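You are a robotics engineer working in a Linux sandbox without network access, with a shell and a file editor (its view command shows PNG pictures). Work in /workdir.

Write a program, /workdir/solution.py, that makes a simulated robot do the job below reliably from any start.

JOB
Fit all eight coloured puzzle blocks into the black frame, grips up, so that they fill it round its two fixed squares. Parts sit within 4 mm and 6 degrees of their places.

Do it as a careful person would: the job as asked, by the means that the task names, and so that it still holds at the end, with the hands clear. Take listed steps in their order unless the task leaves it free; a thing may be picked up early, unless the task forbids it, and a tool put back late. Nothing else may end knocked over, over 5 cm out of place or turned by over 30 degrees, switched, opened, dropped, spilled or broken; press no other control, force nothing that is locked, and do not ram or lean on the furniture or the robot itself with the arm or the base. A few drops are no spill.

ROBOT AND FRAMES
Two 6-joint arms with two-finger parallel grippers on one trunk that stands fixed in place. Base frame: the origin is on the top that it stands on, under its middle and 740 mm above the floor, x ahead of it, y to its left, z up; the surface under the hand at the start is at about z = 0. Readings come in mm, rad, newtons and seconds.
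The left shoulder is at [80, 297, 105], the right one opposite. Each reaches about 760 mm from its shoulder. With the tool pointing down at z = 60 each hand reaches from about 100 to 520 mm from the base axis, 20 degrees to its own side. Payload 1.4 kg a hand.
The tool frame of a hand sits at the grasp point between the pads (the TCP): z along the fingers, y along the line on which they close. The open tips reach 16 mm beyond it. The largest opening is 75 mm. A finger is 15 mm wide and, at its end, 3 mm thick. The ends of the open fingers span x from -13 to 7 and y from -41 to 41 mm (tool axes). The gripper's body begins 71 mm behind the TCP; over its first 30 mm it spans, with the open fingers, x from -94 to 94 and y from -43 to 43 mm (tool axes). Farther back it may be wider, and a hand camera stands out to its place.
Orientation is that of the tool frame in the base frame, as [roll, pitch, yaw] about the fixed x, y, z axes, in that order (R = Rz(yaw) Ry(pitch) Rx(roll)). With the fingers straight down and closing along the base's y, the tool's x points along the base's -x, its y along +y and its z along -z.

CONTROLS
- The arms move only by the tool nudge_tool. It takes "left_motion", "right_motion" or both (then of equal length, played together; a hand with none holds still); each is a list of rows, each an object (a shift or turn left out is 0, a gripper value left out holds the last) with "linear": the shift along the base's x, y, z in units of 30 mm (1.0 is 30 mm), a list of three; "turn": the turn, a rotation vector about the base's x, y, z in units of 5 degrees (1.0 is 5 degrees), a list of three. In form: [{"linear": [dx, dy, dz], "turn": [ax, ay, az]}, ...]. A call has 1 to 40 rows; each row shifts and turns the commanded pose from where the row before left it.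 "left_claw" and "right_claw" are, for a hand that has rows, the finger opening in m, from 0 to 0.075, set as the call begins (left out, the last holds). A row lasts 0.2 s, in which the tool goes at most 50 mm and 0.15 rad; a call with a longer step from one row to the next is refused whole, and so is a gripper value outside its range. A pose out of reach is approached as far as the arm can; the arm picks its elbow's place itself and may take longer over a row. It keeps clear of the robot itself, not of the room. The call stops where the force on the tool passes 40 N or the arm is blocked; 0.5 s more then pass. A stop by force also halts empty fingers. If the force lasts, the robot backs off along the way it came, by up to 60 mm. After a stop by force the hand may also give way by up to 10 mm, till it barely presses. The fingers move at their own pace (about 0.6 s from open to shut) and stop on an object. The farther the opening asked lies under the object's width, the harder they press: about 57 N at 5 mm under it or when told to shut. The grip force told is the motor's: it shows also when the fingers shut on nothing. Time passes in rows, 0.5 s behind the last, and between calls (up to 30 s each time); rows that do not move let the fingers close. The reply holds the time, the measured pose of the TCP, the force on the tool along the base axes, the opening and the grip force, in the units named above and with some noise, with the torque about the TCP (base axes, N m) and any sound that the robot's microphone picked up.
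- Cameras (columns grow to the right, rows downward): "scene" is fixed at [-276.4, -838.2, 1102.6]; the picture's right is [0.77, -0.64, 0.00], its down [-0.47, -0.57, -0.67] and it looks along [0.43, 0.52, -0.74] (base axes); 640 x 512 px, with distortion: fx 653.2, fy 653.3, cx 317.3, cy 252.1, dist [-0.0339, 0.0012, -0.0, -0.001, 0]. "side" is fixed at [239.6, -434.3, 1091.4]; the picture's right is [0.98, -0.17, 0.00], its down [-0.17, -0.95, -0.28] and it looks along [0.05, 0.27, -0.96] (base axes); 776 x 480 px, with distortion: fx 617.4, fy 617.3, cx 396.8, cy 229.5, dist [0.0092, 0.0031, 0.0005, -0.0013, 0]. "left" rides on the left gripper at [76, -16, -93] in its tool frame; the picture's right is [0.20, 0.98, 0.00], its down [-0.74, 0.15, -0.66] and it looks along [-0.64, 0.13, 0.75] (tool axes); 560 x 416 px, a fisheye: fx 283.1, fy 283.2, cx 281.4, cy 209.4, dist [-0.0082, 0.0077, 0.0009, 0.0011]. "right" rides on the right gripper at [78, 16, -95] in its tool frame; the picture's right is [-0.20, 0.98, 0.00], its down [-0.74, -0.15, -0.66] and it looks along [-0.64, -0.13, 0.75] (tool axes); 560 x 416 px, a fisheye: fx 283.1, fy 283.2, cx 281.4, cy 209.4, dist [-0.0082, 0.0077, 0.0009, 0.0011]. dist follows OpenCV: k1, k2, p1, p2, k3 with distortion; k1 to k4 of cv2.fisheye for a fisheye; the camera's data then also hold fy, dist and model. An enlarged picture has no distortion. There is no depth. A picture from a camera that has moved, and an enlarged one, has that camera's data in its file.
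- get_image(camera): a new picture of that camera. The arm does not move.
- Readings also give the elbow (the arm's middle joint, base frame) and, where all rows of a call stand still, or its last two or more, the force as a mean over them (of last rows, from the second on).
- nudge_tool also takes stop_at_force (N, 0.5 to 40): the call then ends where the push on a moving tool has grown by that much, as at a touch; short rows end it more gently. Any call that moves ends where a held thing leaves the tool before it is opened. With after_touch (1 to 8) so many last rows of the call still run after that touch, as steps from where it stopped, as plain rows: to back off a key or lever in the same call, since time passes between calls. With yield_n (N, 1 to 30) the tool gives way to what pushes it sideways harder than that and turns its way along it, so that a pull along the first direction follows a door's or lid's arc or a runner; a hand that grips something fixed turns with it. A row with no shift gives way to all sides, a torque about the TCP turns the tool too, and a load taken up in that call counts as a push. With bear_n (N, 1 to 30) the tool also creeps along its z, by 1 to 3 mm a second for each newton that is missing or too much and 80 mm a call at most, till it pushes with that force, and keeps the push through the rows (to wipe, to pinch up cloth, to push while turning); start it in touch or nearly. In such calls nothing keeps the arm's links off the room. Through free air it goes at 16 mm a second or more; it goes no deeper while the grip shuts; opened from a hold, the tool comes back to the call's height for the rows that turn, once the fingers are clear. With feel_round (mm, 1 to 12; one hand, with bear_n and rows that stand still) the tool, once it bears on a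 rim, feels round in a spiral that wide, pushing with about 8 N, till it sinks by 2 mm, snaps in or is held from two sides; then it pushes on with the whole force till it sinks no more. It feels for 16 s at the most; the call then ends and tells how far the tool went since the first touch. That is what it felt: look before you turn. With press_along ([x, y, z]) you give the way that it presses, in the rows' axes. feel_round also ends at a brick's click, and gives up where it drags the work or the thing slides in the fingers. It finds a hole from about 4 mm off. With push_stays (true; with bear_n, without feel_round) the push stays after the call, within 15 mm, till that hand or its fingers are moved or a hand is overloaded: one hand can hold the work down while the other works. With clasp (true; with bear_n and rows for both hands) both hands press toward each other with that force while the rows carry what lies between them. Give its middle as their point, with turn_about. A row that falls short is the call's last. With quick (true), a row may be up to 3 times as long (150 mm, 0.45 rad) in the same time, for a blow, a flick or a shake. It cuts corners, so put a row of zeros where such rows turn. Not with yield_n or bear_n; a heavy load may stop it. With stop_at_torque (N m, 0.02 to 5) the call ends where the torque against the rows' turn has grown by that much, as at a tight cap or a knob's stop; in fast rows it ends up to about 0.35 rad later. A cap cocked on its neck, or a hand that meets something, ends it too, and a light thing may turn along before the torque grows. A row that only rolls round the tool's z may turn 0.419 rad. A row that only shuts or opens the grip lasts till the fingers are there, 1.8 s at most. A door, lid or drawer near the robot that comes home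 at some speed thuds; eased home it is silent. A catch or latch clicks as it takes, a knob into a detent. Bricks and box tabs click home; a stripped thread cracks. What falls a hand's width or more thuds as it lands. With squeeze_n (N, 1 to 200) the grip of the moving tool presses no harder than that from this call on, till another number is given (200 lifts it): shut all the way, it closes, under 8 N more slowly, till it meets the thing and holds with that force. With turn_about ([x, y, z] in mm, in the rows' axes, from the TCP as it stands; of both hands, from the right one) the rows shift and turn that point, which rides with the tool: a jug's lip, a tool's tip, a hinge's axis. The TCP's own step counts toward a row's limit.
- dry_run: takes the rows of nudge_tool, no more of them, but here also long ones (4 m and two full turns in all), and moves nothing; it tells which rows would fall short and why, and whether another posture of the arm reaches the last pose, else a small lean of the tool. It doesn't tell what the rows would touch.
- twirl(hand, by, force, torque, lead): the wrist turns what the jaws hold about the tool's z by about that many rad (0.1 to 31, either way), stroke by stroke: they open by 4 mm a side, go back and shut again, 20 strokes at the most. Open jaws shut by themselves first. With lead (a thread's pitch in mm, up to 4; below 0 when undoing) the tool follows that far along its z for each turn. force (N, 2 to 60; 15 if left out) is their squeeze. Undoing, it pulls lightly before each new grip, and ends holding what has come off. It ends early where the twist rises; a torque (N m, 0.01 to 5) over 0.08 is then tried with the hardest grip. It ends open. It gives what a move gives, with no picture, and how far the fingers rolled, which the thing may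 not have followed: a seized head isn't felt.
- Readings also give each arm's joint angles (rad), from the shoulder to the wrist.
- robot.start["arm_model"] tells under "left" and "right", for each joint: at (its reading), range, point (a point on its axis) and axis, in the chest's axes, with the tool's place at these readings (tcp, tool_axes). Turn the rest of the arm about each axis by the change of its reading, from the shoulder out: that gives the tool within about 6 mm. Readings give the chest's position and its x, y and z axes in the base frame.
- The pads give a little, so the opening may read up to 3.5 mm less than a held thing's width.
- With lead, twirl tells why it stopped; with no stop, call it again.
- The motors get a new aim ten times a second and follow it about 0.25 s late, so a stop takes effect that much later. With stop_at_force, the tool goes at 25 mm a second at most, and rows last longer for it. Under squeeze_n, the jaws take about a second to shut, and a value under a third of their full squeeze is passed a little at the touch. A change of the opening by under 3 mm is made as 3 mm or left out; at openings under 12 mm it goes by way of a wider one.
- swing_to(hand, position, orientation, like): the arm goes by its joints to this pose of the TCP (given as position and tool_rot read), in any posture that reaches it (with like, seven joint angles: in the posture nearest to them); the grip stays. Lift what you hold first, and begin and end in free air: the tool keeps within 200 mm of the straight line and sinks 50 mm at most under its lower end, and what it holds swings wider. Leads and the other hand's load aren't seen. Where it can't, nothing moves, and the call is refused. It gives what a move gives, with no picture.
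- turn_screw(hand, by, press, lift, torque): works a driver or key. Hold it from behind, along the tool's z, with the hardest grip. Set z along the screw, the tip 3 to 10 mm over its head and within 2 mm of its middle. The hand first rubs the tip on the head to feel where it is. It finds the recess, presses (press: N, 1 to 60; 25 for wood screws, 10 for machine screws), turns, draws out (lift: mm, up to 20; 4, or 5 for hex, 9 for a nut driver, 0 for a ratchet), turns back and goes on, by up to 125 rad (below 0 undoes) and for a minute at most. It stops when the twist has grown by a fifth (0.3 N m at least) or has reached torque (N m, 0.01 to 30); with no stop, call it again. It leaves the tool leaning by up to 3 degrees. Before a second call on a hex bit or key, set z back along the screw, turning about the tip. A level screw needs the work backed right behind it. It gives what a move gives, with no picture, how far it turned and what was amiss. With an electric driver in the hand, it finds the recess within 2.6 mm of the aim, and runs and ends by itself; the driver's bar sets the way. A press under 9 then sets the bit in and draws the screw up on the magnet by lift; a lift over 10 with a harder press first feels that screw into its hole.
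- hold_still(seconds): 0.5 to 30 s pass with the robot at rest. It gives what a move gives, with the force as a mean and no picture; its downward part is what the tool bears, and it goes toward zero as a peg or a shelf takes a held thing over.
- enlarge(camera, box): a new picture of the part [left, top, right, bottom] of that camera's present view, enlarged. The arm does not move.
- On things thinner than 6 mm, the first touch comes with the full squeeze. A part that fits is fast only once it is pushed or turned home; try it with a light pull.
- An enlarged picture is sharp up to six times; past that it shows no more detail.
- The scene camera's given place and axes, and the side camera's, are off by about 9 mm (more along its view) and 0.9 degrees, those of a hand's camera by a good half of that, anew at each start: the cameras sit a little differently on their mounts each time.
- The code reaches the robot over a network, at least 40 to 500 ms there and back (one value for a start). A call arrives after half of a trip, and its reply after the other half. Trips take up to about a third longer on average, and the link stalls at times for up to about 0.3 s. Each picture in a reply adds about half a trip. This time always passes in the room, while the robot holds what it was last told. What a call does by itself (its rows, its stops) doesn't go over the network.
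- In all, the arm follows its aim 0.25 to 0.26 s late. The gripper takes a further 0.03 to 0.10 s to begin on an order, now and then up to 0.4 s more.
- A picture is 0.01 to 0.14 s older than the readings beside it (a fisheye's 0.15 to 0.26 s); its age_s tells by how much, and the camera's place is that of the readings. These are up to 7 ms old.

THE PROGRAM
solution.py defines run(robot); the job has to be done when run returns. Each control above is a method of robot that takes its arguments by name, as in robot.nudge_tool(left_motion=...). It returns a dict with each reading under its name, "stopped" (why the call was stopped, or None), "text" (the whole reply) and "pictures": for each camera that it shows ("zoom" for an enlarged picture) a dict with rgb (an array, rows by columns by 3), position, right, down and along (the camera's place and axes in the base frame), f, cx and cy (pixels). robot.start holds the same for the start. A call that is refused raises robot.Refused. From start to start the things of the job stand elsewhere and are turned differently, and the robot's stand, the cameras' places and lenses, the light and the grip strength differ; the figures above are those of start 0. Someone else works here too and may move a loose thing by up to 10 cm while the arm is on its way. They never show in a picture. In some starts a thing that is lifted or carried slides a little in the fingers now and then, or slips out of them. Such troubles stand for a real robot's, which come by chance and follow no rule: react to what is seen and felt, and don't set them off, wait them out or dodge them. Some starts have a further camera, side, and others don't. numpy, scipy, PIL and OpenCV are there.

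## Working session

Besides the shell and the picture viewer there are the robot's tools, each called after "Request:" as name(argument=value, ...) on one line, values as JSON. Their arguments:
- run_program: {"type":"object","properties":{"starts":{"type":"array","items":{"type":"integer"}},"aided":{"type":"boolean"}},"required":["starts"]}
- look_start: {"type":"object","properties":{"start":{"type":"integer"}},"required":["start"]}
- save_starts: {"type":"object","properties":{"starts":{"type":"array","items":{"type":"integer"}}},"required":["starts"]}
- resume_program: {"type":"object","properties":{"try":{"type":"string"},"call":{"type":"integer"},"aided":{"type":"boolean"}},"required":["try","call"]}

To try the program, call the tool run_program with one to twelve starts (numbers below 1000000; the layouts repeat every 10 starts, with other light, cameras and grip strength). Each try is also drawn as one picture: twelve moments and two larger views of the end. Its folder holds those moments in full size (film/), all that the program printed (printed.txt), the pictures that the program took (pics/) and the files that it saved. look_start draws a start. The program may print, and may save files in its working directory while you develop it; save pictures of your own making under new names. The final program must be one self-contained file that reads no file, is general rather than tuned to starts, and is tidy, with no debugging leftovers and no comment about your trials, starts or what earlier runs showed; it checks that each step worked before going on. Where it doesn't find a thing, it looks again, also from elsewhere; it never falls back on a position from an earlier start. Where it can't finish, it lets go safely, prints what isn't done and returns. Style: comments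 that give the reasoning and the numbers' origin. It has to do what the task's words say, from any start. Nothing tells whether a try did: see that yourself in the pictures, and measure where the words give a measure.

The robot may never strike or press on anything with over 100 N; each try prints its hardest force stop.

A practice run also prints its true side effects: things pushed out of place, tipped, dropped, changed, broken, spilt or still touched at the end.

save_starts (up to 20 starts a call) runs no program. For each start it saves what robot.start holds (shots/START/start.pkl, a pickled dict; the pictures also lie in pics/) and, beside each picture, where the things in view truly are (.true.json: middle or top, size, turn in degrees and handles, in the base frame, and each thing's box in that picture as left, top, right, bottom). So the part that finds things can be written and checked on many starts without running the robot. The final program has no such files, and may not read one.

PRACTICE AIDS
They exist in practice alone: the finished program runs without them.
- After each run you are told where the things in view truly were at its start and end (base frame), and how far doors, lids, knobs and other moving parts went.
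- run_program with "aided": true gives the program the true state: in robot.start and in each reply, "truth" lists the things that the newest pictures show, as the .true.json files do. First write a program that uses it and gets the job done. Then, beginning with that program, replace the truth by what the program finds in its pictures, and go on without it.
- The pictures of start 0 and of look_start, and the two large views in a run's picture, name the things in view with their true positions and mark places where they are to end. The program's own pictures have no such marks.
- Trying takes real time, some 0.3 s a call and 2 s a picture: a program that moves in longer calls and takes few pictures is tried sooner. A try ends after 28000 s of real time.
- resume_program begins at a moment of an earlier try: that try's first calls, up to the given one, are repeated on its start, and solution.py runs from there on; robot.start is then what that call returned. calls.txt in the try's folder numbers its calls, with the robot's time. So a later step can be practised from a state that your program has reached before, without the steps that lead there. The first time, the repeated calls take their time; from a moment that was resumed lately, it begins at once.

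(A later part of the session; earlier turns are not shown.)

```bash
cd /workdir && cat src/g_job.py
```

```text
# ---------------------------------------------------------------- the job
WIDE, AJAR = 75, 32  # mm: the fingers' opening to look between them, and to pass over a grip
CARRY = 52  # mm over the board: a carried block's underside clears the grips in the frame by 18 mm
LOOKOUT = 150  # mm: the hand's height for looking round, with the fingertips above the T-shirts
# How far a pose may be off along and about its axes (mm, rad):
FAR = [8, 8, 8, 0.03, 0.03, 0.03]  # after a long move of the arm
NEAR = [3, 3, 3, 0.007, 0.007, 0.01]  # after a short one
GRIPPED = [2, 2, 2, 0.01, 0.01, 0.02]  # after the fingers have shut on it, or let it go
STEADY = [0.3, 0.3, 0.3, 0.003, 0.003, 0.003]  # while they hold it
SLID = [6, 6, 6, 0.2, 0.2, 0.2]  # after it has slid in them
RESTING = [0.3, 0.3, 0.02, 0.0005, 0.0005, 0.008]  # while it lies in the frame, where others may nudge it


class Setback(Exception):
    """A step did not work; the block has to be looked for afresh."""


def note(*words):
    pass


class Job:
    def __init__(self, robot):
        self.robot = robot
        self.arm = Arm(robot, "right")
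        self.model = self.arm.model
        self.eye = Eye(robot, self.arm)
        self.site = self.puzzle = None  # the frame's pose as the arm's readings place it, and its layout
        self.loose, self.placed = {}, {}  # blocks' poses: in the base frame, and in the frame's
        self.held = None  # the held block's pose in the tool's frame

    # ------------------------------------------------------------ looking
    def viewpoint(self, point, turn=0.0):
        """A pose from which the camera sees a point beyond or between the fingertips."""
        radius, bearing = self.model.radius(point), self.model.bearing(point)
        for lean, back in ((0, 0), (10, 20), (20, 45), (30, 70), (35, 100), (40, 140), (40, 220), (40, 300)):
            goal = pointing(self.model.at(max(radius - back, 150), bearing, LOOKOUT), bearing + turn, np.radians(lean))
            if self.model.posture(goal) is not None:
                return goal
        raise Setback("it is out of reach")

    def rounds(self):
        """Poses from which the hand's camera sees all that the arm can reach."""
        for radius, bearings in ((330, (15, -20, 50, -55)), (170, (-20, 30, 70))):
            for bearing in np.radians(bearings):
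                yield pointing(self.model.at(radius, bearing, LOOKOUT + 20), bearing, 0.1)

    def overviews(self):
        yield View(self.robot.get_image(camera="scene")["pictures"]["scene"])
        for goal in self.rounds():
            self.arm.go(goal, WIDE)
            yield self.eye.look()

    def hints(self, solid, last):
        """Places to look for a part: where it was last seen, then what one overview after another suggests."""
        if last is not None:
            yield last
        for view in self.overviews():
            body = search(view, solid, self.model.at(280, 0.3, 0), 500)
            if body and body.score > 0.5 and self.model.radius(body.at[:3, 3]) < 780:
                yield body.at

    def notice(self, view, centre, radius):
        """Notes where a picture plainly shows loose blocks."""
        for name, solid in BLOCKS.items():
            body = None if name in self.placed else search(view, solid, centre, radius)
            if body and body.score > 0.7:
                self.loose[name] = body.at

    def close_look(self, solid, at, spread):
        """Fits a part, known to a few mm, in an enlarged picture. Returns its pose, or None."""
        view = self.eye.look(moved(at, solid.corners), margin=10 + 2 * spread[0])
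        fits = [fit(view, solid, at, spread, distance) for distance in (0, 2 * spread[0])]
        if max(body.support for body in fits) < 0.7:
            fits.append(fit(view, solid, at, SLID, 15))
        body = max(fits, key=lambda body: body.support)
        note("close", view, [body], None)
        return body.at if body.support > 0.5 and body.seen > 20 else None

    def inspections(self, solid, last):
        """Goes to look at each place where a part may be, from several sides, and gives the poses it finds."""
        for hint in self.hints(solid, last):
            for turn in (0, 0.8, -0.8):
                self.arm.go(self.viewpoint(hint[:3, 3], turn), WIDE)
                view = self.eye.look()
                self.notice(view, hint[:3, 3], 300)
                body = search(view, solid, hint[:3, 3], 200)
                note("inspect %.2f" % (body.score if body else 0), view, [body] if body else [], None)
                if body and body.score > 0.5:
                    hint = body.at
                    at = self.close_look(solid, hint, FAR)
                    if at is not None:
                        yield at
                elif turn:
                    break

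    def prepare(self):
        """Finds where the hand's camera sits."""
        self.arm.go(pose((LOOKOUT - self.arm.tool[2, 3]) * UP) @ self.arm.tool, 50)
        for goal in [None, *self.rounds()]:
            if goal is not None:
                self.arm.go(goal, 50)
            self.arm.grip(50)
            if self.eye.calibrate():
                return
        raise Setback("the hand's camera does not show the fingertips")

    def find_frame(self):
        """Finds the frame; the first time also its two fixed squares, and so where each block belongs."""
        bare = frame_solid([])
        grid = list(itertools.product(range(COLUMNS), range(ROWS)))
        tops = np.c_[cell_centre(grid), np.full(len(grid), RIM)]
        for at in self.inspections(bare, self.site):
            if self.puzzle:
                self.site = at @ pose(turn=np.pi * UP * (at[:3, 0] @ self.site[:3, 0] < 0))
                return
            view = self.eye.look(moved(at, bare.corners))
            pixels = view.project(moved(inverse(view.pose) @ at, tops))
            dark = sample(cv2.blur(view.likeness("frame"), (9, 9)), pixels[None])[0] * view.shows(pixels)
            fixed = [grid[i] for i in np.argsort(-dark)[:2]]
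            cover = exact_cover(set(grid) - set(fixed), list(SHAPES)) if np.sort(dark)[-2] > 0.5 else None
            note("squares", fixed, np.sort(dark)[-4:])
            if cover:
                self.site, self.puzzle = at, Puzzle(fixed, cover)
                return
        raise Setback("the frame with its two fixed squares is not to be seen")

    def find(self, name):
        for at in self.inspections(BLOCKS[name], self.loose.get(name)):
            self.loose[name] = at
            return at
        self.loose.pop(name, None)
        raise Setback("it is not to be seen")

    # ------------------------------------------------------------ choosing a hold
    def strain(self, block, hold):
        """How awkward a hold is for the arm with the block at a pose; infinite where it cannot be had."""
        postures = [self.model.posture(T) for T in (block @ hold, self.raised(block @ hold, CARRY))]
        if any(joints is None for joints in postures):
            return np.inf
        return max(max(abs(joints[5]) - 1.6, 0) + max(0.75 - joints[2], 0) + max(joints[3] - 1.35, 0)
                   for joints in postures)

    def raised(self, tool, height):
        """A pose that much higher; a leaning hand draws back as it rises, or it would run out of reach."""
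        if tool[2, 2] < -0.93:
            return pose(height * UP) @ tool
        return backed(tool, height / max(-tool[2, 2], 0.6))

    def clearance(self, name, points):
        """The least distance, seen from above, from some points to the frame and to other blocks."""
        points = np.reshape(points, (-1, 3))
        out = np.abs(moved(inverse(self.site), points)[:, :2]) - self.puzzle.solid.boxes.max((0, 1))[:2]
        least = np.linalg.norm(np.maximum(out, 0), axis=1).min()
        for other, at in self.loose.items():
            if other != name:
                cells = moved(at, np.c_[CELL * np.array(SHAPES[other]), np.zeros(5)])
                least = min(least, np.linalg.norm(points[:, None, :2] - cells[:, :2], axis=2).min() - 0.7 * CELL)
        return least

    def camera_is_clear(self, name, tool):
        """A hand that leans far carries its camera low. The camera's case reaches 25 mm from its lens."""
        camera = (tool @ self.eye.mount)[:3, 3]
        return camera[2] > 80 or (camera[2] > 28 and self.clearance(name, camera) > 35)

    def direct_hold(self, name, block):
        """The best hold with which a block can be taken and then put in its place, or None."""
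        place, best, cheapest = self.site @ self.puzzle.places[name], None, np.inf
        middle = np.r_[np.mean(SHAPES[name], 0), 0]
        for lean, quarters in itertools.product(np.radians([0, 6, 12, 18]), range(4)):
            hold = hold_pose(quarters * np.pi / 2, lean)
            # The fingers hide what lies beyond them, so the block's bulk is best toward the camera.
            cost = 2 * lean - 0.2 * middle @ hold[:3, 0]
            for at in (block, place):
                cost += self.strain(at, hold) if cost < cheapest else np.inf
            if cost < cheapest and self.camera_is_clear(name, block @ hold):
                best, cheapest = hold, cost
        return best

    def rough_hold(self, name, block):
        """Any hold with which a block can be taken, if need be by its grip's corners."""
        holds = [(lean + 2 * abs(twist), hold_pose(quarters * np.pi / 2 + twist, lean))
                 for lean in np.radians(range(0, 53, 4)) for quarters in range(4)
                 for twist in np.radians([0, -15, 15, -30, 30, 45])]
        for _, hold in sorted(holds, key=lambda entry: entry[0]):
            if self.camera_is_clear(name, block @ hold) and self.strain(block, hold) < 0.35:
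                return hold
        raise Setback("it is out of reach")

    def free_spot(self, name):
        """A flat pose on the board at which to set the held block down and take it afresh."""
        hold, spots = inverse(self.held), []
        cells = np.c_[CELL * np.array(SHAPES[name]), np.zeros(5)]
        here = (self.arm.tool @ self.held)[:3, 3]
        for x, y, yaw in itertools.product(range(-280, 281, 20), range(-90, 91, 20), np.radians(range(0, 360, 15))):
            at = self.site @ pose([x, y, BOARD_Z - FLOOR_Z], yaw * UP)
            if abs(x) > 120 and 220 < self.model.radius(at[:3, 3]) < 450:
                askew = np.cos(yaw_of(at @ hold @ pose(turn=(0, np.pi, 0))) - self.model.bearing(at[:3, 3]))
                spots.append((np.linalg.norm(at[:3, 3] - here) - 60 * askew, at))
        spots.sort(key=lambda spot: spot[0])
        for room in (55, 35, 22):
            for _, at in spots:
                if (self.clearance(name, moved(at, cells)) > room and self.camera_is_clear(name, at @ hold)
                        and self.strain(at, hold) < 0.2 and self.direct_hold(name, at) is not None):
                    return at
        raise Setback("there is no free spot to set it down")

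    # ------------------------------------------------------------ taking and setting down
    def take(self, name, block, hold):
        """Closes in on a block's grip, looking again at each stage, and lifts it."""
        arm, solid = self.arm, BLOCKS[name]
        for distance, spread, within in ((35, FAR, 3), (0, NEAR, 1.5), (0, NEAR, 1.5), (0, NEAR, 2)):
            goal = backed(block @ hold, distance)
            arm.go(goal, AJAR, pace=15 if distance else 8)
            arm.settle(goal, within)
            block = self.close_look(solid, block, spread)
            if block is None:
                raise Setback("it is no longer where it was")
            self.loose[name] = block
            off = six(inverse(backed(block @ hold, distance)) @ arm.tool)
            note("take", distance, off * [1, 1, 1, 57, 57, 57])
            if distance:
                arm.settle(backed(block @ hold, distance), 2)
            elif (np.abs(off) < [2, 2, 2, 0.05, 0.04, 0.025]).all():
                break
        if np.abs(off[:3]).max() > 5:
            raise Setback("the fingers do not get to its grip")
        held = inverse(arm.tool) @ block
        arm.grip(0)
        note("gripped", arm.opening)
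        if not 8 < arm.opening < 20:
            raise Setback("the fingers missed its grip")
        self.held = held
        arm.go(self.raised(arm.tool, CARRY), pace=12)
        self.check_hold(name)

    def check_hold(self, name):
        """Measures how the block sits in the fingers."""
        at = self.close_look(BLOCKS[name], self.arm.tool @ self.held, GRIPPED) if self.arm.opening > 8 else None
        if at is None:
            raise Setback("it is not as it should be in the fingers")
        note("held", six(inverse(self.held) @ inverse(self.arm.tool) @ at) * [1, 1, 1, 57, 57, 57])
        self.held = inverse(self.arm.tool) @ at

    def let_go(self, name):
        self.loose[name] = self.arm.tool @ self.held
        self.held = None
        self.arm.grip(AJAR)
        self.arm.go(self.raised(self.arm.tool, 45), pace=12)

    def set_down(self, name):
        """Puts the held block on a free spot, from which a better hold can be had."""
        goal = self.free_spot(name) @ inverse(self.held)
        self.arm.go(self.raised(goal, CARRY))
        self.arm.go(self.raised(goal, 18), pace=10)
        self.touch_down()
        self.let_go(name)

    def touch_down(self):
        """Lowers the held block in small steps till the arm's readings show that it follows no more."""
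        arm, goal = self.arm, self.arm.tool
        for _ in range(60):
            goal = pose(-3 * UP) @ goal
            arm.go(goal, learn=False)
            note("down", arm.tool[2, 3], goal[2, 3])
            if arm.tool[2, 3] - goal[2, 3] > 7:
                return
        raise Setback("it found nothing to stand on")

    # ------------------------------------------------------------ fitting
    def sight(self, name, spread=NEAR, margin=22):
        """Fits the frame, the placed blocks and the held one in one picture of a block's place."""
        arm, solid = self.arm, BLOCKS[name]
        rim = np.array(list(itertools.product((-margin, margin), (-margin, margin), [0])))
        points = moved(self.site, moved(self.puzzle.places[name], solid.corners).reshape(-1, 1, 3) + rim).reshape(-1, 3)
        fixed = [Body(self.puzzle.solid, np.eye(4)), *(Body(BLOCKS[other], at) for other, at in self.placed.items())]
        own = [] if self.held is None else [Body(solid, self.in_frame(), held=True)]
        for body in own:
            points = np.r_[points, moved(self.site @ body.at, solid.corners).reshape(-1, 3)]
        view = self.eye.look(points, margin=4)
        coarse, fine = reaches_for(view, points.mean(0), 2 * spread[0])
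        camera = refine(view, fixed + own, coarse, inverse(self.site) @ view.pose, spread, coarse=True)
        for body in fixed[1:] + own:
            body.spread = STEADY if body.held else GRIPPED if body.solid is solid else RESTING
        camera = refine(view, fixed + own, fine, camera, NEAR)
        note("sight", view, fixed + own, camera)
        if sum(body.matched for body in fixed) < 0.45 * sum(body.seen for body in fixed):
            raise Setback("the frame is not where it was expected")
        self.site = view.pose @ inverse(camera)
        self.placed.update({body.solid.name: body.at for body in fixed[1:] if body.support > 0.5})
        for body in own:
            self.held = inverse(arm.tool) @ self.site @ body.at
            if body.support < 0.65:
                self.check_hold(name)
        return fixed[1:]

    def in_frame(self, joints=None):
        """The held block's pose in the frame, by the arm's readings or for other joint angles."""
        return inverse(self.site) @ (self.arm.tool if joints is None else self.model.forward(joints)) @ self.held

    def state(self, name, joints=None):
        """The held block's x, y and turn from its place, and its height over the frame's floor."""
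        at = self.in_frame(joints)
        return np.r_[self.puzzle.offset(name, at), at[2, 3]]

    def slopes(self, name):
        """How that state changes with each joint."""
        joints = self.arm.joints
        return np.array([self.state(name, joints + 1e-4 * step) - self.state(name, joints) for step in np.eye(6)]).T * 1e4

    def miss(self, name, target, height):
        """How far from a target the block would be on sinking to a height."""
        state, slope = self.state(name), self.slopes(name)[:, 1]
        return state[:3] + slope[:3] / slope[3] * (height - state[3]) - target

    def trim(self, name, target, height):
        """Cancels that miss with the three light wrist joints alone; they stick far less than the others."""
        arm, extra = self.arm, np.zeros(6)
        for _ in range(8):
            off = self.miss(name, target, height)
            turn = np.r_[0, 0, 0, np.linalg.solve(self.slopes(name)[:3, 3:], -off)]
            way = np.sign(turn) * (np.abs(turn) > [1, 1, 1, 0.0015, 0.0018, 0.004])
            if not way.any():
                break
            before = arm.joints
            extra *= extra * way > 0
            arm.play([before + arm.centre + way * (0.8 * arm.band + np.abs(turn)) + extra] * 2)
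            extra += 0.002 * way * (np.abs(arm.joints - before) < 0.5 * np.abs(turn))
        note("   trim", _, off * [1, 1, 57])
        arm.play([arm.joints + arm.centre])

    def sink(self, name, height):
        """Lowers the block with the shoulder joint alone; friction holds the others still."""
        turn = np.eye(6)[1] * (height - self.state(name)[3]) / self.slopes(name)[3, 1]
        self.arm.follow([self.arm.joints + turn / 2, self.arm.joints + turn], learn=False)

    def bring(self, name, offset, height, pace=6):
        goal = self.site @ self.puzzle.shifted(name, offset, height) @ inverse(self.held)
        if goal[2, 2] > -0.85 or self.model.posture(goal) is None:
            raise Setback("it has turned too far in the fingers")
        self.arm.go(goal, pace=pace)
        return goal

    def report(self, word, name, target):
        note(word, name, (self.state(name)[:3] - target) * [1, 1, 57], self.state(name)[3], np.degrees(tilt_of(self.in_frame())))

    def enter(self, name):
        """Lines the block up just over its hole and lowers it in. Tells whether it went in."""
        gate = THICK - 2  # the height at which the chamfers have passed each other
        target = self.puzzle.best_offset(name, self.placed)
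        self.arm.settle(self.bring(name, target, TOP + 3))
        for _ in range(4):
            self.sight(name)
            target = self.puzzle.best_offset(name, self.placed)
            off = self.miss(name, target, gate)
            note("gate", name, off * [1, 1, 57], self.state(name)[3], np.degrees(tilt_of(self.in_frame())), target * [1, 1, 57],
                 self.puzzle.room(name, self.puzzle.shifted(name, target, 0), self.placed))
            if (np.abs(off) < [0.5, 0.5, 0.009]).all():
                break
            self.trim(name, target, gate)
        self.sink(name, gate - 2)
        self.sight(name)
        self.report("entered", name, target)
        return self.state(name)[3] < gate

    def fit_in(self, name):
        self.bring(name, np.zeros(3), CARRY - 5, pace=25)
        self.sight(name, FAR, margin=45)
        self.arm.settle(self.bring(name, np.zeros(3), TALL + 6))
        self.sight(name, margin=30)
        if not any(self.enter(name) for _ in range(5)):
            raise Setback("it does not go in")
        target = self.puzzle.best_offset(name, self.placed)
        for height, beyond in ((3, 0), (0, 2)):
            self.trim(name, target, height)
            self.sink(name, height - beyond)
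        self.sight(name)
        self.report("floor", name, target)
        offset = self.state(name)[:3]
        self.let_go(name)
        del self.loose[name]
        self.placed[name] = self.puzzle.shifted(name, offset, 0)
        self.check_seat(name)

    def check_seat(self, name, spread=NEAR):
        """Looks whether a block sits in its place; if not, it counts as loose again."""
        body = next(body for body in self.sight(name, spread, margin=50) if body.solid.name == name)
        off = moved(body.at, body.solid.corners) - moved(self.puzzle.places[name], body.solid.corners)
        note("seat", name, body.support, np.abs(off).max((0, 1)), "|", *(f"{n[:3]} {self.puzzle.offset(n, T) * [1, 1, 57]}" for n, T in self.placed.items()))
        if body.support < 0.5 or np.abs(off).max() > 3.5:
            self.loose[name] = self.site @ self.placed.pop(name)
            raise Setback("it does not sit in its place")
        self.placed[name] = self.puzzle.shifted(name, self.puzzle.offset(name, body.at), 0)

    # ------------------------------------------------------------ the whole job
    def advance(self, name):
        """Takes a block to its place or, where one hold cannot do that, to a spot from which one can."""
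        block = self.find(name)
        hold = self.direct_hold(name, block)
        note("BLOCK", name, six(block), hold is not None)
        if hold is None:
            self.take(name, block, self.rough_hold(name, block))
            self.set_down(name)
        else:
            self.take(name, block, hold)
            self.fit_in(name)

    def back_off(self, name):
        """Lifts the hand clear after a setback. A block that is still in the fingers stays there."""
        arm = self.arm
        fallen = None if self.held is None else arm.tool @ self.held
        try:
            if self.held is None:
                arm.grip(max(arm.opening, AJAR))
            arm.go(self.raised(arm.tool, np.clip(100 - arm.tool[2, 3], 0, CARRY)), pace=12)
        except (Stopped, self.robot.Refused):
            pass
        if self.held is not None and arm.opening < 8:
            self.held, self.loose[name] = None, pose([*fallen[:2, 3], BOARD_Z])

    def work(self):
        self.prepare()
        self.notice(View(self.robot.start["pictures"]["scene"]), self.model.at(280, 0.3, 0), 500)
        tries, name, unsure = dict.fromkeys(BLOCKS, 0), None, True

        def urgency(other):
            """A block is kept at for three tries; else the nearest goes first, which clears the way to the far ones."""
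            return tries[other] // 3, other != name, self.model.radius(self.loose[other][:3, 3]) if other in self.loose else 1000

        for _ in range(60):
            left = [other for other in BLOCKS if other not in self.placed and tries[other] < 9]
            try:
                if self.held is not None:
                    self.set_down(name)
                elif unsure:
                    self.find_frame()
                    unsure = False
                elif left:
                    name = min(left, key=urgency)
                    tries[name] += 1
                    self.advance(name)
                else:
                    break
            except (Setback, Stopped, self.robot.Refused) as trouble:
                print(f"Setback with the {name or 'frame'} block: {trouble}")
                self.back_off(name)
                unsure = True
        self.arm.go(self.viewpoint(self.site[:3, 3]), WIDE)
        for k, name in enumerate(list(self.placed)):
            self.check_seat(name, FAR)
            break
        note("DONE", len(self.placed))


def run(robot):
    Job(robot).work()
```

```bash
cd /workdir && cat src/b_view.py src/c_find.py
```

```text
# ---------------------------------------------------------------- pictures
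class View:
    """A picture with its lens model and the camera's pose as the robot gives it."""

    def __init__(self, picture):
        self.rgb = picture["rgb"].astype(np.float32)
        self.size = np.array(self.rgb.shape[1::-1])
        self.focal = np.array([picture["f"], picture.get("fy", picture["f"])])
        self.centre = np.array([picture["cx"], picture["cy"]])
        self.fisheye = picture.get("model") == "fisheye"
        self.dist = np.array(picture.get("dist", np.zeros(4)))
        self.pose = pose(picture["position"])
        axes = np.array([picture["right"], picture["down"], picture["along"]]).T
        self.pose[:3, :3] = Rotation.from_matrix(axes).as_matrix()
        self.masked = np.zeros(self.rgb.shape[:2], np.uint8)  # pixels that show the hand or nothing
        self.maps = {}

    def bend(self, square):
        k = self.dist
        return 1 + square * (k[0] + square * (k[1] + self.fisheye * square * (k[2] + square * k[3])))

    def project(self, points):
        """Pixels of points given in the camera's frame."""
        if self.fisheye:
            radius = np.hypot(points[..., :1], points[..., 1:2]) + 1e-9
            flat = points[..., :2] * np.arctan2(radius, points[..., 2:]) / radius
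        else:
            flat = np.clip(points[..., :2] / np.maximum(points[..., 2:], 1e-3), -3, 3)
        return flat * self.bend((flat ** 2).sum(-1, keepdims=True)) * self.focal + self.centre

    def rays(self, pixels):
        flat = bent = (np.asarray(pixels, float) - self.centre) / self.focal
        for _ in range(4):
            flat = bent / self.bend((flat ** 2).sum(-1, keepdims=True))
        if not self.fisheye:
            return unit(np.concatenate([flat, np.ones_like(flat[..., :1])], -1))
        angle = np.linalg.norm(flat, axis=-1, keepdims=True)
        return np.concatenate([unit(flat) * np.sin(angle), np.cos(angle)], -1)

    def on_level(self, pixels, z):
        """Where the pixels' lines of sight meet the height z, in the base frame."""
        rays = self.rays(pixels) @ self.pose[:3, :3].T
        return self.pose[:3, 3] + rays * (z - self.pose[2, 3]) / np.minimum(rays[..., 2:], -1e-3)

    def shows(self, pixels, margin=0):
        inside = ((pixels >= margin) & (pixels <= self.size - 1 - margin)).all(-1)
        x, y = np.moveaxis(np.clip(pixels, 0, self.size - 1).round().astype(int), -1, 0)
        return inside & (self.masked[y, x] == 0)

    def likeness(self, name):
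        """For each pixel, from 0 to 1, how much it looks like the named part."""
        if not self.maps:
            smooth = cv2.GaussianBlur(self.rgb, (0, 0), 0.7)
            hue, saturation, value = cv2.split(cv2.cvtColor(smooth / 255, cv2.COLOR_RGB2HSV))
            plain = (saturation < 0.35) & (value > 0.22) & (self.masked == 0)
            level = np.median(value[plain]) if plain.any() else 0.5
            self.maps = {"hue": hue, "value": value / level, "saturation": saturation,
                         "vivid": ramp(saturation, 0.3, 0.55) * ramp(saturation * value / level, 0.08, 0.2)}
        if name not in self.maps:
            value, vivid = self.maps["value"], self.maps["vivid"]
            if name == "frame":
                found = ramp(value, 0.7, 0.45) * (1 - vivid)
            elif name == "white":
                found = np.log(value * (1 - self.maps["saturation"]) + 0.2)
            else:
                def away(hue):
                    return np.abs((self.maps["hue"] - hue + 180) % 360 - 180)
                rival = np.min([away(hue) for other, hue in HUES.items() if other != name], 0)
                found = vivid * ramp(rival - away(HUES[name]), -4, 4) * ramp(away(HUES[name]), 35, 25)
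            self.maps[name] = found.astype(np.float32)
        return self.maps[name]


def ramp(x, zero, one):
    return np.clip((x - zero) / (one - zero), 0, 1)


def sample(image, pixels):
    return cv2.remap(image, np.float32(pixels), None, cv2.INTER_LINEAR, borderMode=cv2.BORDER_REPLICATE)


# ---------------------------------------------------------------- fitting solids to edges
# The least and the most by which a pose is taken to be off once its outline fits (mm, rad).
SCATTER = [0.7, 0.7, 0.4, 0.004, 0.004, 0.01], [2, 2, 2, 0.025, 0.025, 0.025]


class Body:
    """A solid at a pose, with the spread (shift and turn along its own axes) that the pose may be off."""

    def __init__(self, solid, at, spread=None, held=False):
        self.solid, self.at, self.expected, self.spread = solid, at.copy(), at.copy(), spread
        self.held = held  # a held body moves with the camera
        self.seen = self.matched = self.score = 0

    @property
    def support(self):
        return self.matched / max(self.seen, 1)


def visible_edges(view, camera, body, bodies, margin):
    """A body's edge samples that the picture shows: indices, pixels, outward normals, and which are outline."""
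    solid, T = body.solid, inverse(camera) @ body.at
    lifted = solid.points + 0.03 * (solid.first + solid.second)
    hidden, backed = solid.crossed(lifted, inverse(T)[:3, 3])
    index = np.flatnonzero(~hidden & view.shows(view.project(moved(T, solid.points)), margin))
    for other in bodies:
        if other is not body and len(index):
            back = inverse(other.at)
            index = index[~other.solid.crossed(moved(back @ body.at, lifted[index]), moved(back, camera[:3, 3]))[0]]
    points = solid.points[index]
    pixels = view.project(moved(T, points))
    along = unit(view.project(moved(T, points + 0.1 * solid.ways[index])) - pixels)
    normals = along[:, ::-1] * [1, -1]
    away = solid.second[index] + np.where(backed[index, None], -1, 1) * solid.first[index]
    normals *= np.sign(((view.project(moved(T, points + 0.1 * away)) - pixels) * normals).sum(1, keepdims=True))
    return index, pixels, normals, ~backed[index]


def steps_across(image, pixels, normals, reach):
    """How much the image falls outward across each edge sample, at offsets half a pixel apart."""
    offsets = np.arange(-reach - 1.25, reach + 1.3, 0.5)
    line = pixels[:, None] + normals[:, None] * offsets[:, None]
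    beside = (normals[:, ::-1] * [1.2, -1.2])[:, None]
    profile = (sample(image, line - beside) + sample(image, line) + sample(image, line + beside)) / 3
    return offsets[:-3] + 0.75, profile[:, :-3] - profile[:, 3:]


def nearest_peaks(offsets, steps, expected, width):
    """The clearest step near each expected offset: where it is, and how strong."""
    peaks = steps[:, 1:-1] * ((steps[:, 1:-1] >= steps[:, 2:]) & (steps[:, 1:-1] > steps[:, :-2]))
    apart = np.abs(offsets[1:-1] - np.reshape(expected, (-1, 1))) / width
    peaks = peaks * (apart <= 1)
    best, rows = (peaks * np.exp(-apart ** 2)).argmax(1), np.arange(len(steps))
    before, top, after = (steps[rows, best + k] for k in range(3))
    shift = np.clip(0.25 * (before - after) / np.minimum(before - 2 * top + after, -1e-9), -0.5, 0.5)
    return offsets[best + 1] + shift, peaks[rows, best]


def pixel_slopes(view, T, points, normals):
    """How far edge samples move across themselves in the picture, with their body's pose and with the camera's."""
    seen = moved(T, points)
    slope = np.array([((view.project(seen + 0.01 * axis) - view.project(seen)) * normals).sum(1)
                      for axis in np.eye(3)]).T * 100
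    own = slope @ T[:3, :3]
    return np.c_[own, np.cross(points, own), -slope, -np.cross(seen, slope)]


def consensus(offsets, steps, slopes):
    """The offsets at which one change of pose puts most edge samples on a step.

    Left to itself, a fit settles on whichever of several parallel edges lies nearest, so many fits
    are run side by side from scattered poses. The slopes are scaled to the pose's spread."""
    table = np.array([nearest_peaks(offsets, steps, offset, 8) for offset in offsets[::2]])
    changes = np.random.default_rng(0).normal(size=(150, 6)) * np.linspace(0, 1.5, 150)[:, None]
    for scale in (5, 3, 2, 1.4, 1, 1):
        expected = changes @ slopes.T
        rows = np.clip(np.rint(expected - offsets[0]), 0, len(table) - 1).astype(int)
        found, strength = np.moveaxis(table[rows, :, np.arange(len(slopes))], -1, 0)
        weight = np.sqrt(ramp(strength, 4, 60)) / (1 + ((found - expected) / scale) ** 2)
        normal = (slopes.T * weight[:, None]) @ slopes + np.eye(6) * scale ** 2
        changes = np.linalg.solve(normal, ((weight * found) @ slopes)[..., None])[..., 0]
    return expected[np.argmax(weight.sum(1) - 0.5 * (changes ** 2).sum(1))]


def match_edges(view, camera, bodies, reach, coarse):
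    """Pairs each body's visible edge samples with places in the picture, up to `reach` pixels off.

    Coarse matching follows only the outline in the part's own colour, which nothing else is mistaken
    for. Fine matching takes every edge, save those that have another too close beside them."""
    edges = [visible_edges(view, camera, body, bodies, 3) for body in bodies]
    all_pixels, all_normals = (np.concatenate([e[k] for e in edges]) for k in (1, 2))
    # The upper edge of a block's chamfer is faint: it gives way to the lower one where they merge.
    faint = [body.solid.points[edge[0], 2] == TOP for body, edge in zip(bodies, edges)]
    tree, all_faint = cKDTree(all_pixels), np.concatenate(faint)
    matches = []
    for body, (index, pixels, normals, rim), own_faint in zip(bodies, edges, faint):
        keep = body.solid.points[index, 2] == THICK if body.solid.name == "white" else rim
        if len(index) and not coarse:
            near = np.minimum(tree.query(pixels, 8, distance_upper_bound=8)[1], len(all_pixels) - 1)
            apart = all_pixels[near] - pixels[:, None]
            across = np.abs((apart * normals[:, None]).sum(2))
            rival = (np.abs((all_normals[near] * normals[:, None]).sum(2)) > 0.9) & (all_faint[near] <= own_faint[:, None])
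            keep = ~(rival & (across > 0.3) & (across < 3) & (np.linalg.norm(apart, axis=2) < 8)).any(1)
        index, pixels, normals = index[keep], pixels[keep], normals[keep]
        offset = weight = np.zeros(0)
        if len(index) and coarse:
            offsets, steps = steps_across(view.likeness(body.solid.name), pixels, normals, reach)
            offset, strength = nearest_peaks(offsets, np.maximum(steps, 0), 0, reach)
            weight = ramp(strength, 0.08, 0.3)
        elif len(index):
            offsets, steps = steps_across(view.rgb, pixels, normals, reach)
            steps, expected = np.linalg.norm(steps, axis=2), 0
            if reach > 3:
                spread = np.clip(0 if body.spread is None else body.spread, *SCATTER)
                slopes = pixel_slopes(view, inverse(camera) @ body.at, body.solid.points[index], normals)
                expected = consensus(offsets, steps, slopes[:, :6] * spread)
            offset, strength = nearest_peaks(offsets, steps, expected, min(reach, 3))
            weight = ramp(strength, 4, 25)
        matches.append((index, pixels + normals * offset[:, None], normals, weight))
    return matches


def refine(view, bodies, reaches, camera=None, camera_spread=None, coarse=False):
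    """Moves the bodies that have a spread, and the camera if it has one, till the edges fit. Returns the camera."""
    camera = expected = view.pose if camera is None else camera
    size = 6 * len(bodies) + 6
    for reach in reaches:
        matches = match_edges(view, camera, bodies, reach, coarse)
        for round_ in range(3):
            scale = 0.3 * reach / (1 + round_ * (0.5 if coarse else 0.2 * reach))
            normal, pull = np.zeros((size, size)), np.zeros(size)
            for k, (body, (index, found, normals, weight)) in enumerate(zip(bodies, matches)):
                T, points = inverse(camera) @ body.at, body.solid.points[index]
                miss = ((found - view.project(moved(T, points))) * normals).sum(1)
                J = pixel_slopes(view, T, points, normals)
                J[:, 6:] *= not body.held
                # Neighbouring samples err alike, so each counts as if it were a pixel or more off.
                w = weight / (1 + (miss / scale) ** 2) / max(1, scale) ** 2
                rows = np.r_[6 * k:6 * k + 6, size - 6:size]
                normal[np.ix_(rows, rows)] += J.T @ (J * w[:, None])
                pull[rows] += J.T @ (w * miss)
                body.seen, body.matched = len(index), int(((np.abs(miss) < 1) & (weight > 0.1)).sum())
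            priors = [(b.spread, inverse(b.expected) @ b.at) for b in bodies] + [(camera_spread, inverse(expected) @ camera)]
            for k, (spread, off) in enumerate(priors):
                rows = np.arange(6 * k, 6 * k + 6)
                stiffness = 1e12 if spread is None else 1 / np.square(spread)
                normal[rows, rows] += stiffness
                pull[rows] -= stiffness * six(off)
            steps = np.linalg.solve(normal, pull).reshape(-1, 6)
            ride = camera @ pose(steps[-1, :3], steps[-1, 3:]) @ inverse(camera)
            camera = camera @ pose(steps[-1, :3], steps[-1, 3:])
            for body, step in zip(bodies, steps):
                body.at = body.at @ pose(step[:3], step[3:])
                if body.held:
                    body.at, body.expected = ride @ body.at, ride @ body.expected
    return camera


# ---------------------------------------------------------------- finding a part anywhere in a picture
PIXEL, TILE = 2.0, 200  # mm: the grain of the view from above, and the tiles it is searched in


def from_above(view, name, centre, half, z):
    """The likeness map as seen from above on the height z, and where the picture covers it."""
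    steps = np.arange(-half, half + 1) * PIXEL
    x, y = np.meshgrid(centre[0] + steps, centre[1] + steps)
    pixels = view.project(moved(inverse(view.pose), np.dstack([x, y, np.full_like(x, z)])))
    seen, likeness = view.shows(pixels), sample(view.likeness(name), pixels)
    if name == "white":
        # White is as light as the table: what marks it is a light strip narrower than 30 mm.
        disc = cv2.getStructuringElement(cv2.MORPH_ELLIPSE, (15, 15))
        likeness = ramp(cv2.morphologyEx(likeness, cv2.MORPH_TOPHAT, disc), 0.03, 0.25)
    return likeness, seen


def stencil(solid, yaw, slant, half, level):
    """Weights that give 1 for the solid's silhouette on a clear ground and 0 for any even ground."""
    corners = moved(pose(turn=yaw * UP), solid.corners)
    if solid.name == "white":
        corners = corners[:, 1::2]  # only its top faces are light
    flat = (corners[..., :2] + (corners[..., 2:] - level) * slant) / PIXEL + half
    inside = np.zeros((2 * half + 1,) * 2, np.uint8)
    for box in flat:
        cv2.fillConvexPoly(inside, cv2.convexHull(np.int32(box * 16)), 1, shift=4)
    ring = cv2.dilate(inside, np.ones((7, 7), np.uint8)) - inside
    return np.float32(inside / inside.sum() - ring / ring.sum())


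def guesses(view, solid, centre, radius, z):
    """Flat poses on the height z that the picture suggests for a solid, the best first."""
    reach = round((np.abs(solid.boxes).max() * 1.42 + 20) / PIXEL)
    half, eye, found = round(TILE / 2 / PIXEL), view.pose[:3, 3], []
    count = int(np.ceil(2 * radius / TILE))
    for tile in itertools.product((np.arange(count) - (count - 1) / 2) * TILE, repeat=2):
        middle = centre[:2] + np.array(tile)
        likeness, seen = from_above(view, solid.name, middle, half + reach, z + THICK)
        slant = (middle - eye[:2]) / (eye[2] - z)
        if (likeness * seen).sum() * PIXEL ** 2 < CELL ** 2:
            continue
        likeness[~seen] = 0.25
        slant /= max(1, np.linalg.norm(slant) / 2)
        for yaw in np.radians(np.arange(0, 180, 6) if solid.name == "frame" else np.arange(0, 360, 12)):
            scores = cv2.matchTemplate(likeness, stencil(solid, yaw, slant, reach, THICK), cv2.TM_CCORR)
            _, score, _, spot = cv2.minMaxLoc(scores)
            found.append((score, yaw, middle + (np.array(spot) - half) * PIXEL))
    kept = []
    for score, yaw, place in sorted(found, key=lambda guess: -guess[0]):
        if score > 0.3 and all(np.linalg.norm(place - p) > 15 or np.cos(yaw - a) < 0.9 for _, a, p in kept):
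            kept.append((score, yaw, place))
    return [(score, pose([*place, z], yaw * UP)) for score, yaw, place in kept]


def reaches_for(view, point, distance):
    """For something up to a distance off at a point: the search lengths in pixels, coarse and fine."""
    per_mm = view.focal[0] / np.linalg.norm(point - view.pose[:3, 3])
    coarse = [round(distance * per_mm * 0.7 ** k) + 2 for k in range(9) if distance * 0.7 ** k > 1.8]
    return coarse, [round(4 * per_mm) + 1, 3, 2, 2]


def fit(view, solid, at, spread=(20, 20, 6, 0.15, 0.15, 0.3), distance=10):
    """Fits one solid. Left out, the spread is that of a flat guess, which may turn out to lie tilted."""
    body = Body(solid, at, spread)
    coarse, fine = reaches_for(view, at[:3, 3], distance)
    refine(view, [body], coarse, coarse=True)
    refine(view, [body], fine)
    # Folds and shadows offer edges anywhere, so the outline has to be of the right colour as well.
    coloured = match_edges(view, view.pose, [body], fine[0] // 3 + 1, coarse=True)[0][3]
    body.score = min(body.support, coloured.sum() / max(len(coloured), 20))
    return body


def search(view, solid, centre, radius):
    """The best fit of a solid within a radius of a place, or None."""
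    best = None
    for _, at in guesses(view, solid, centre, radius, FLOOR_Z if solid.name == "frame" else BOARD_Z)[:5]:
        body = fit(view, solid, at)
        if best is None or body.score > best.score:
            best = body
        if best.score > 0.8:
            break
    return best
```

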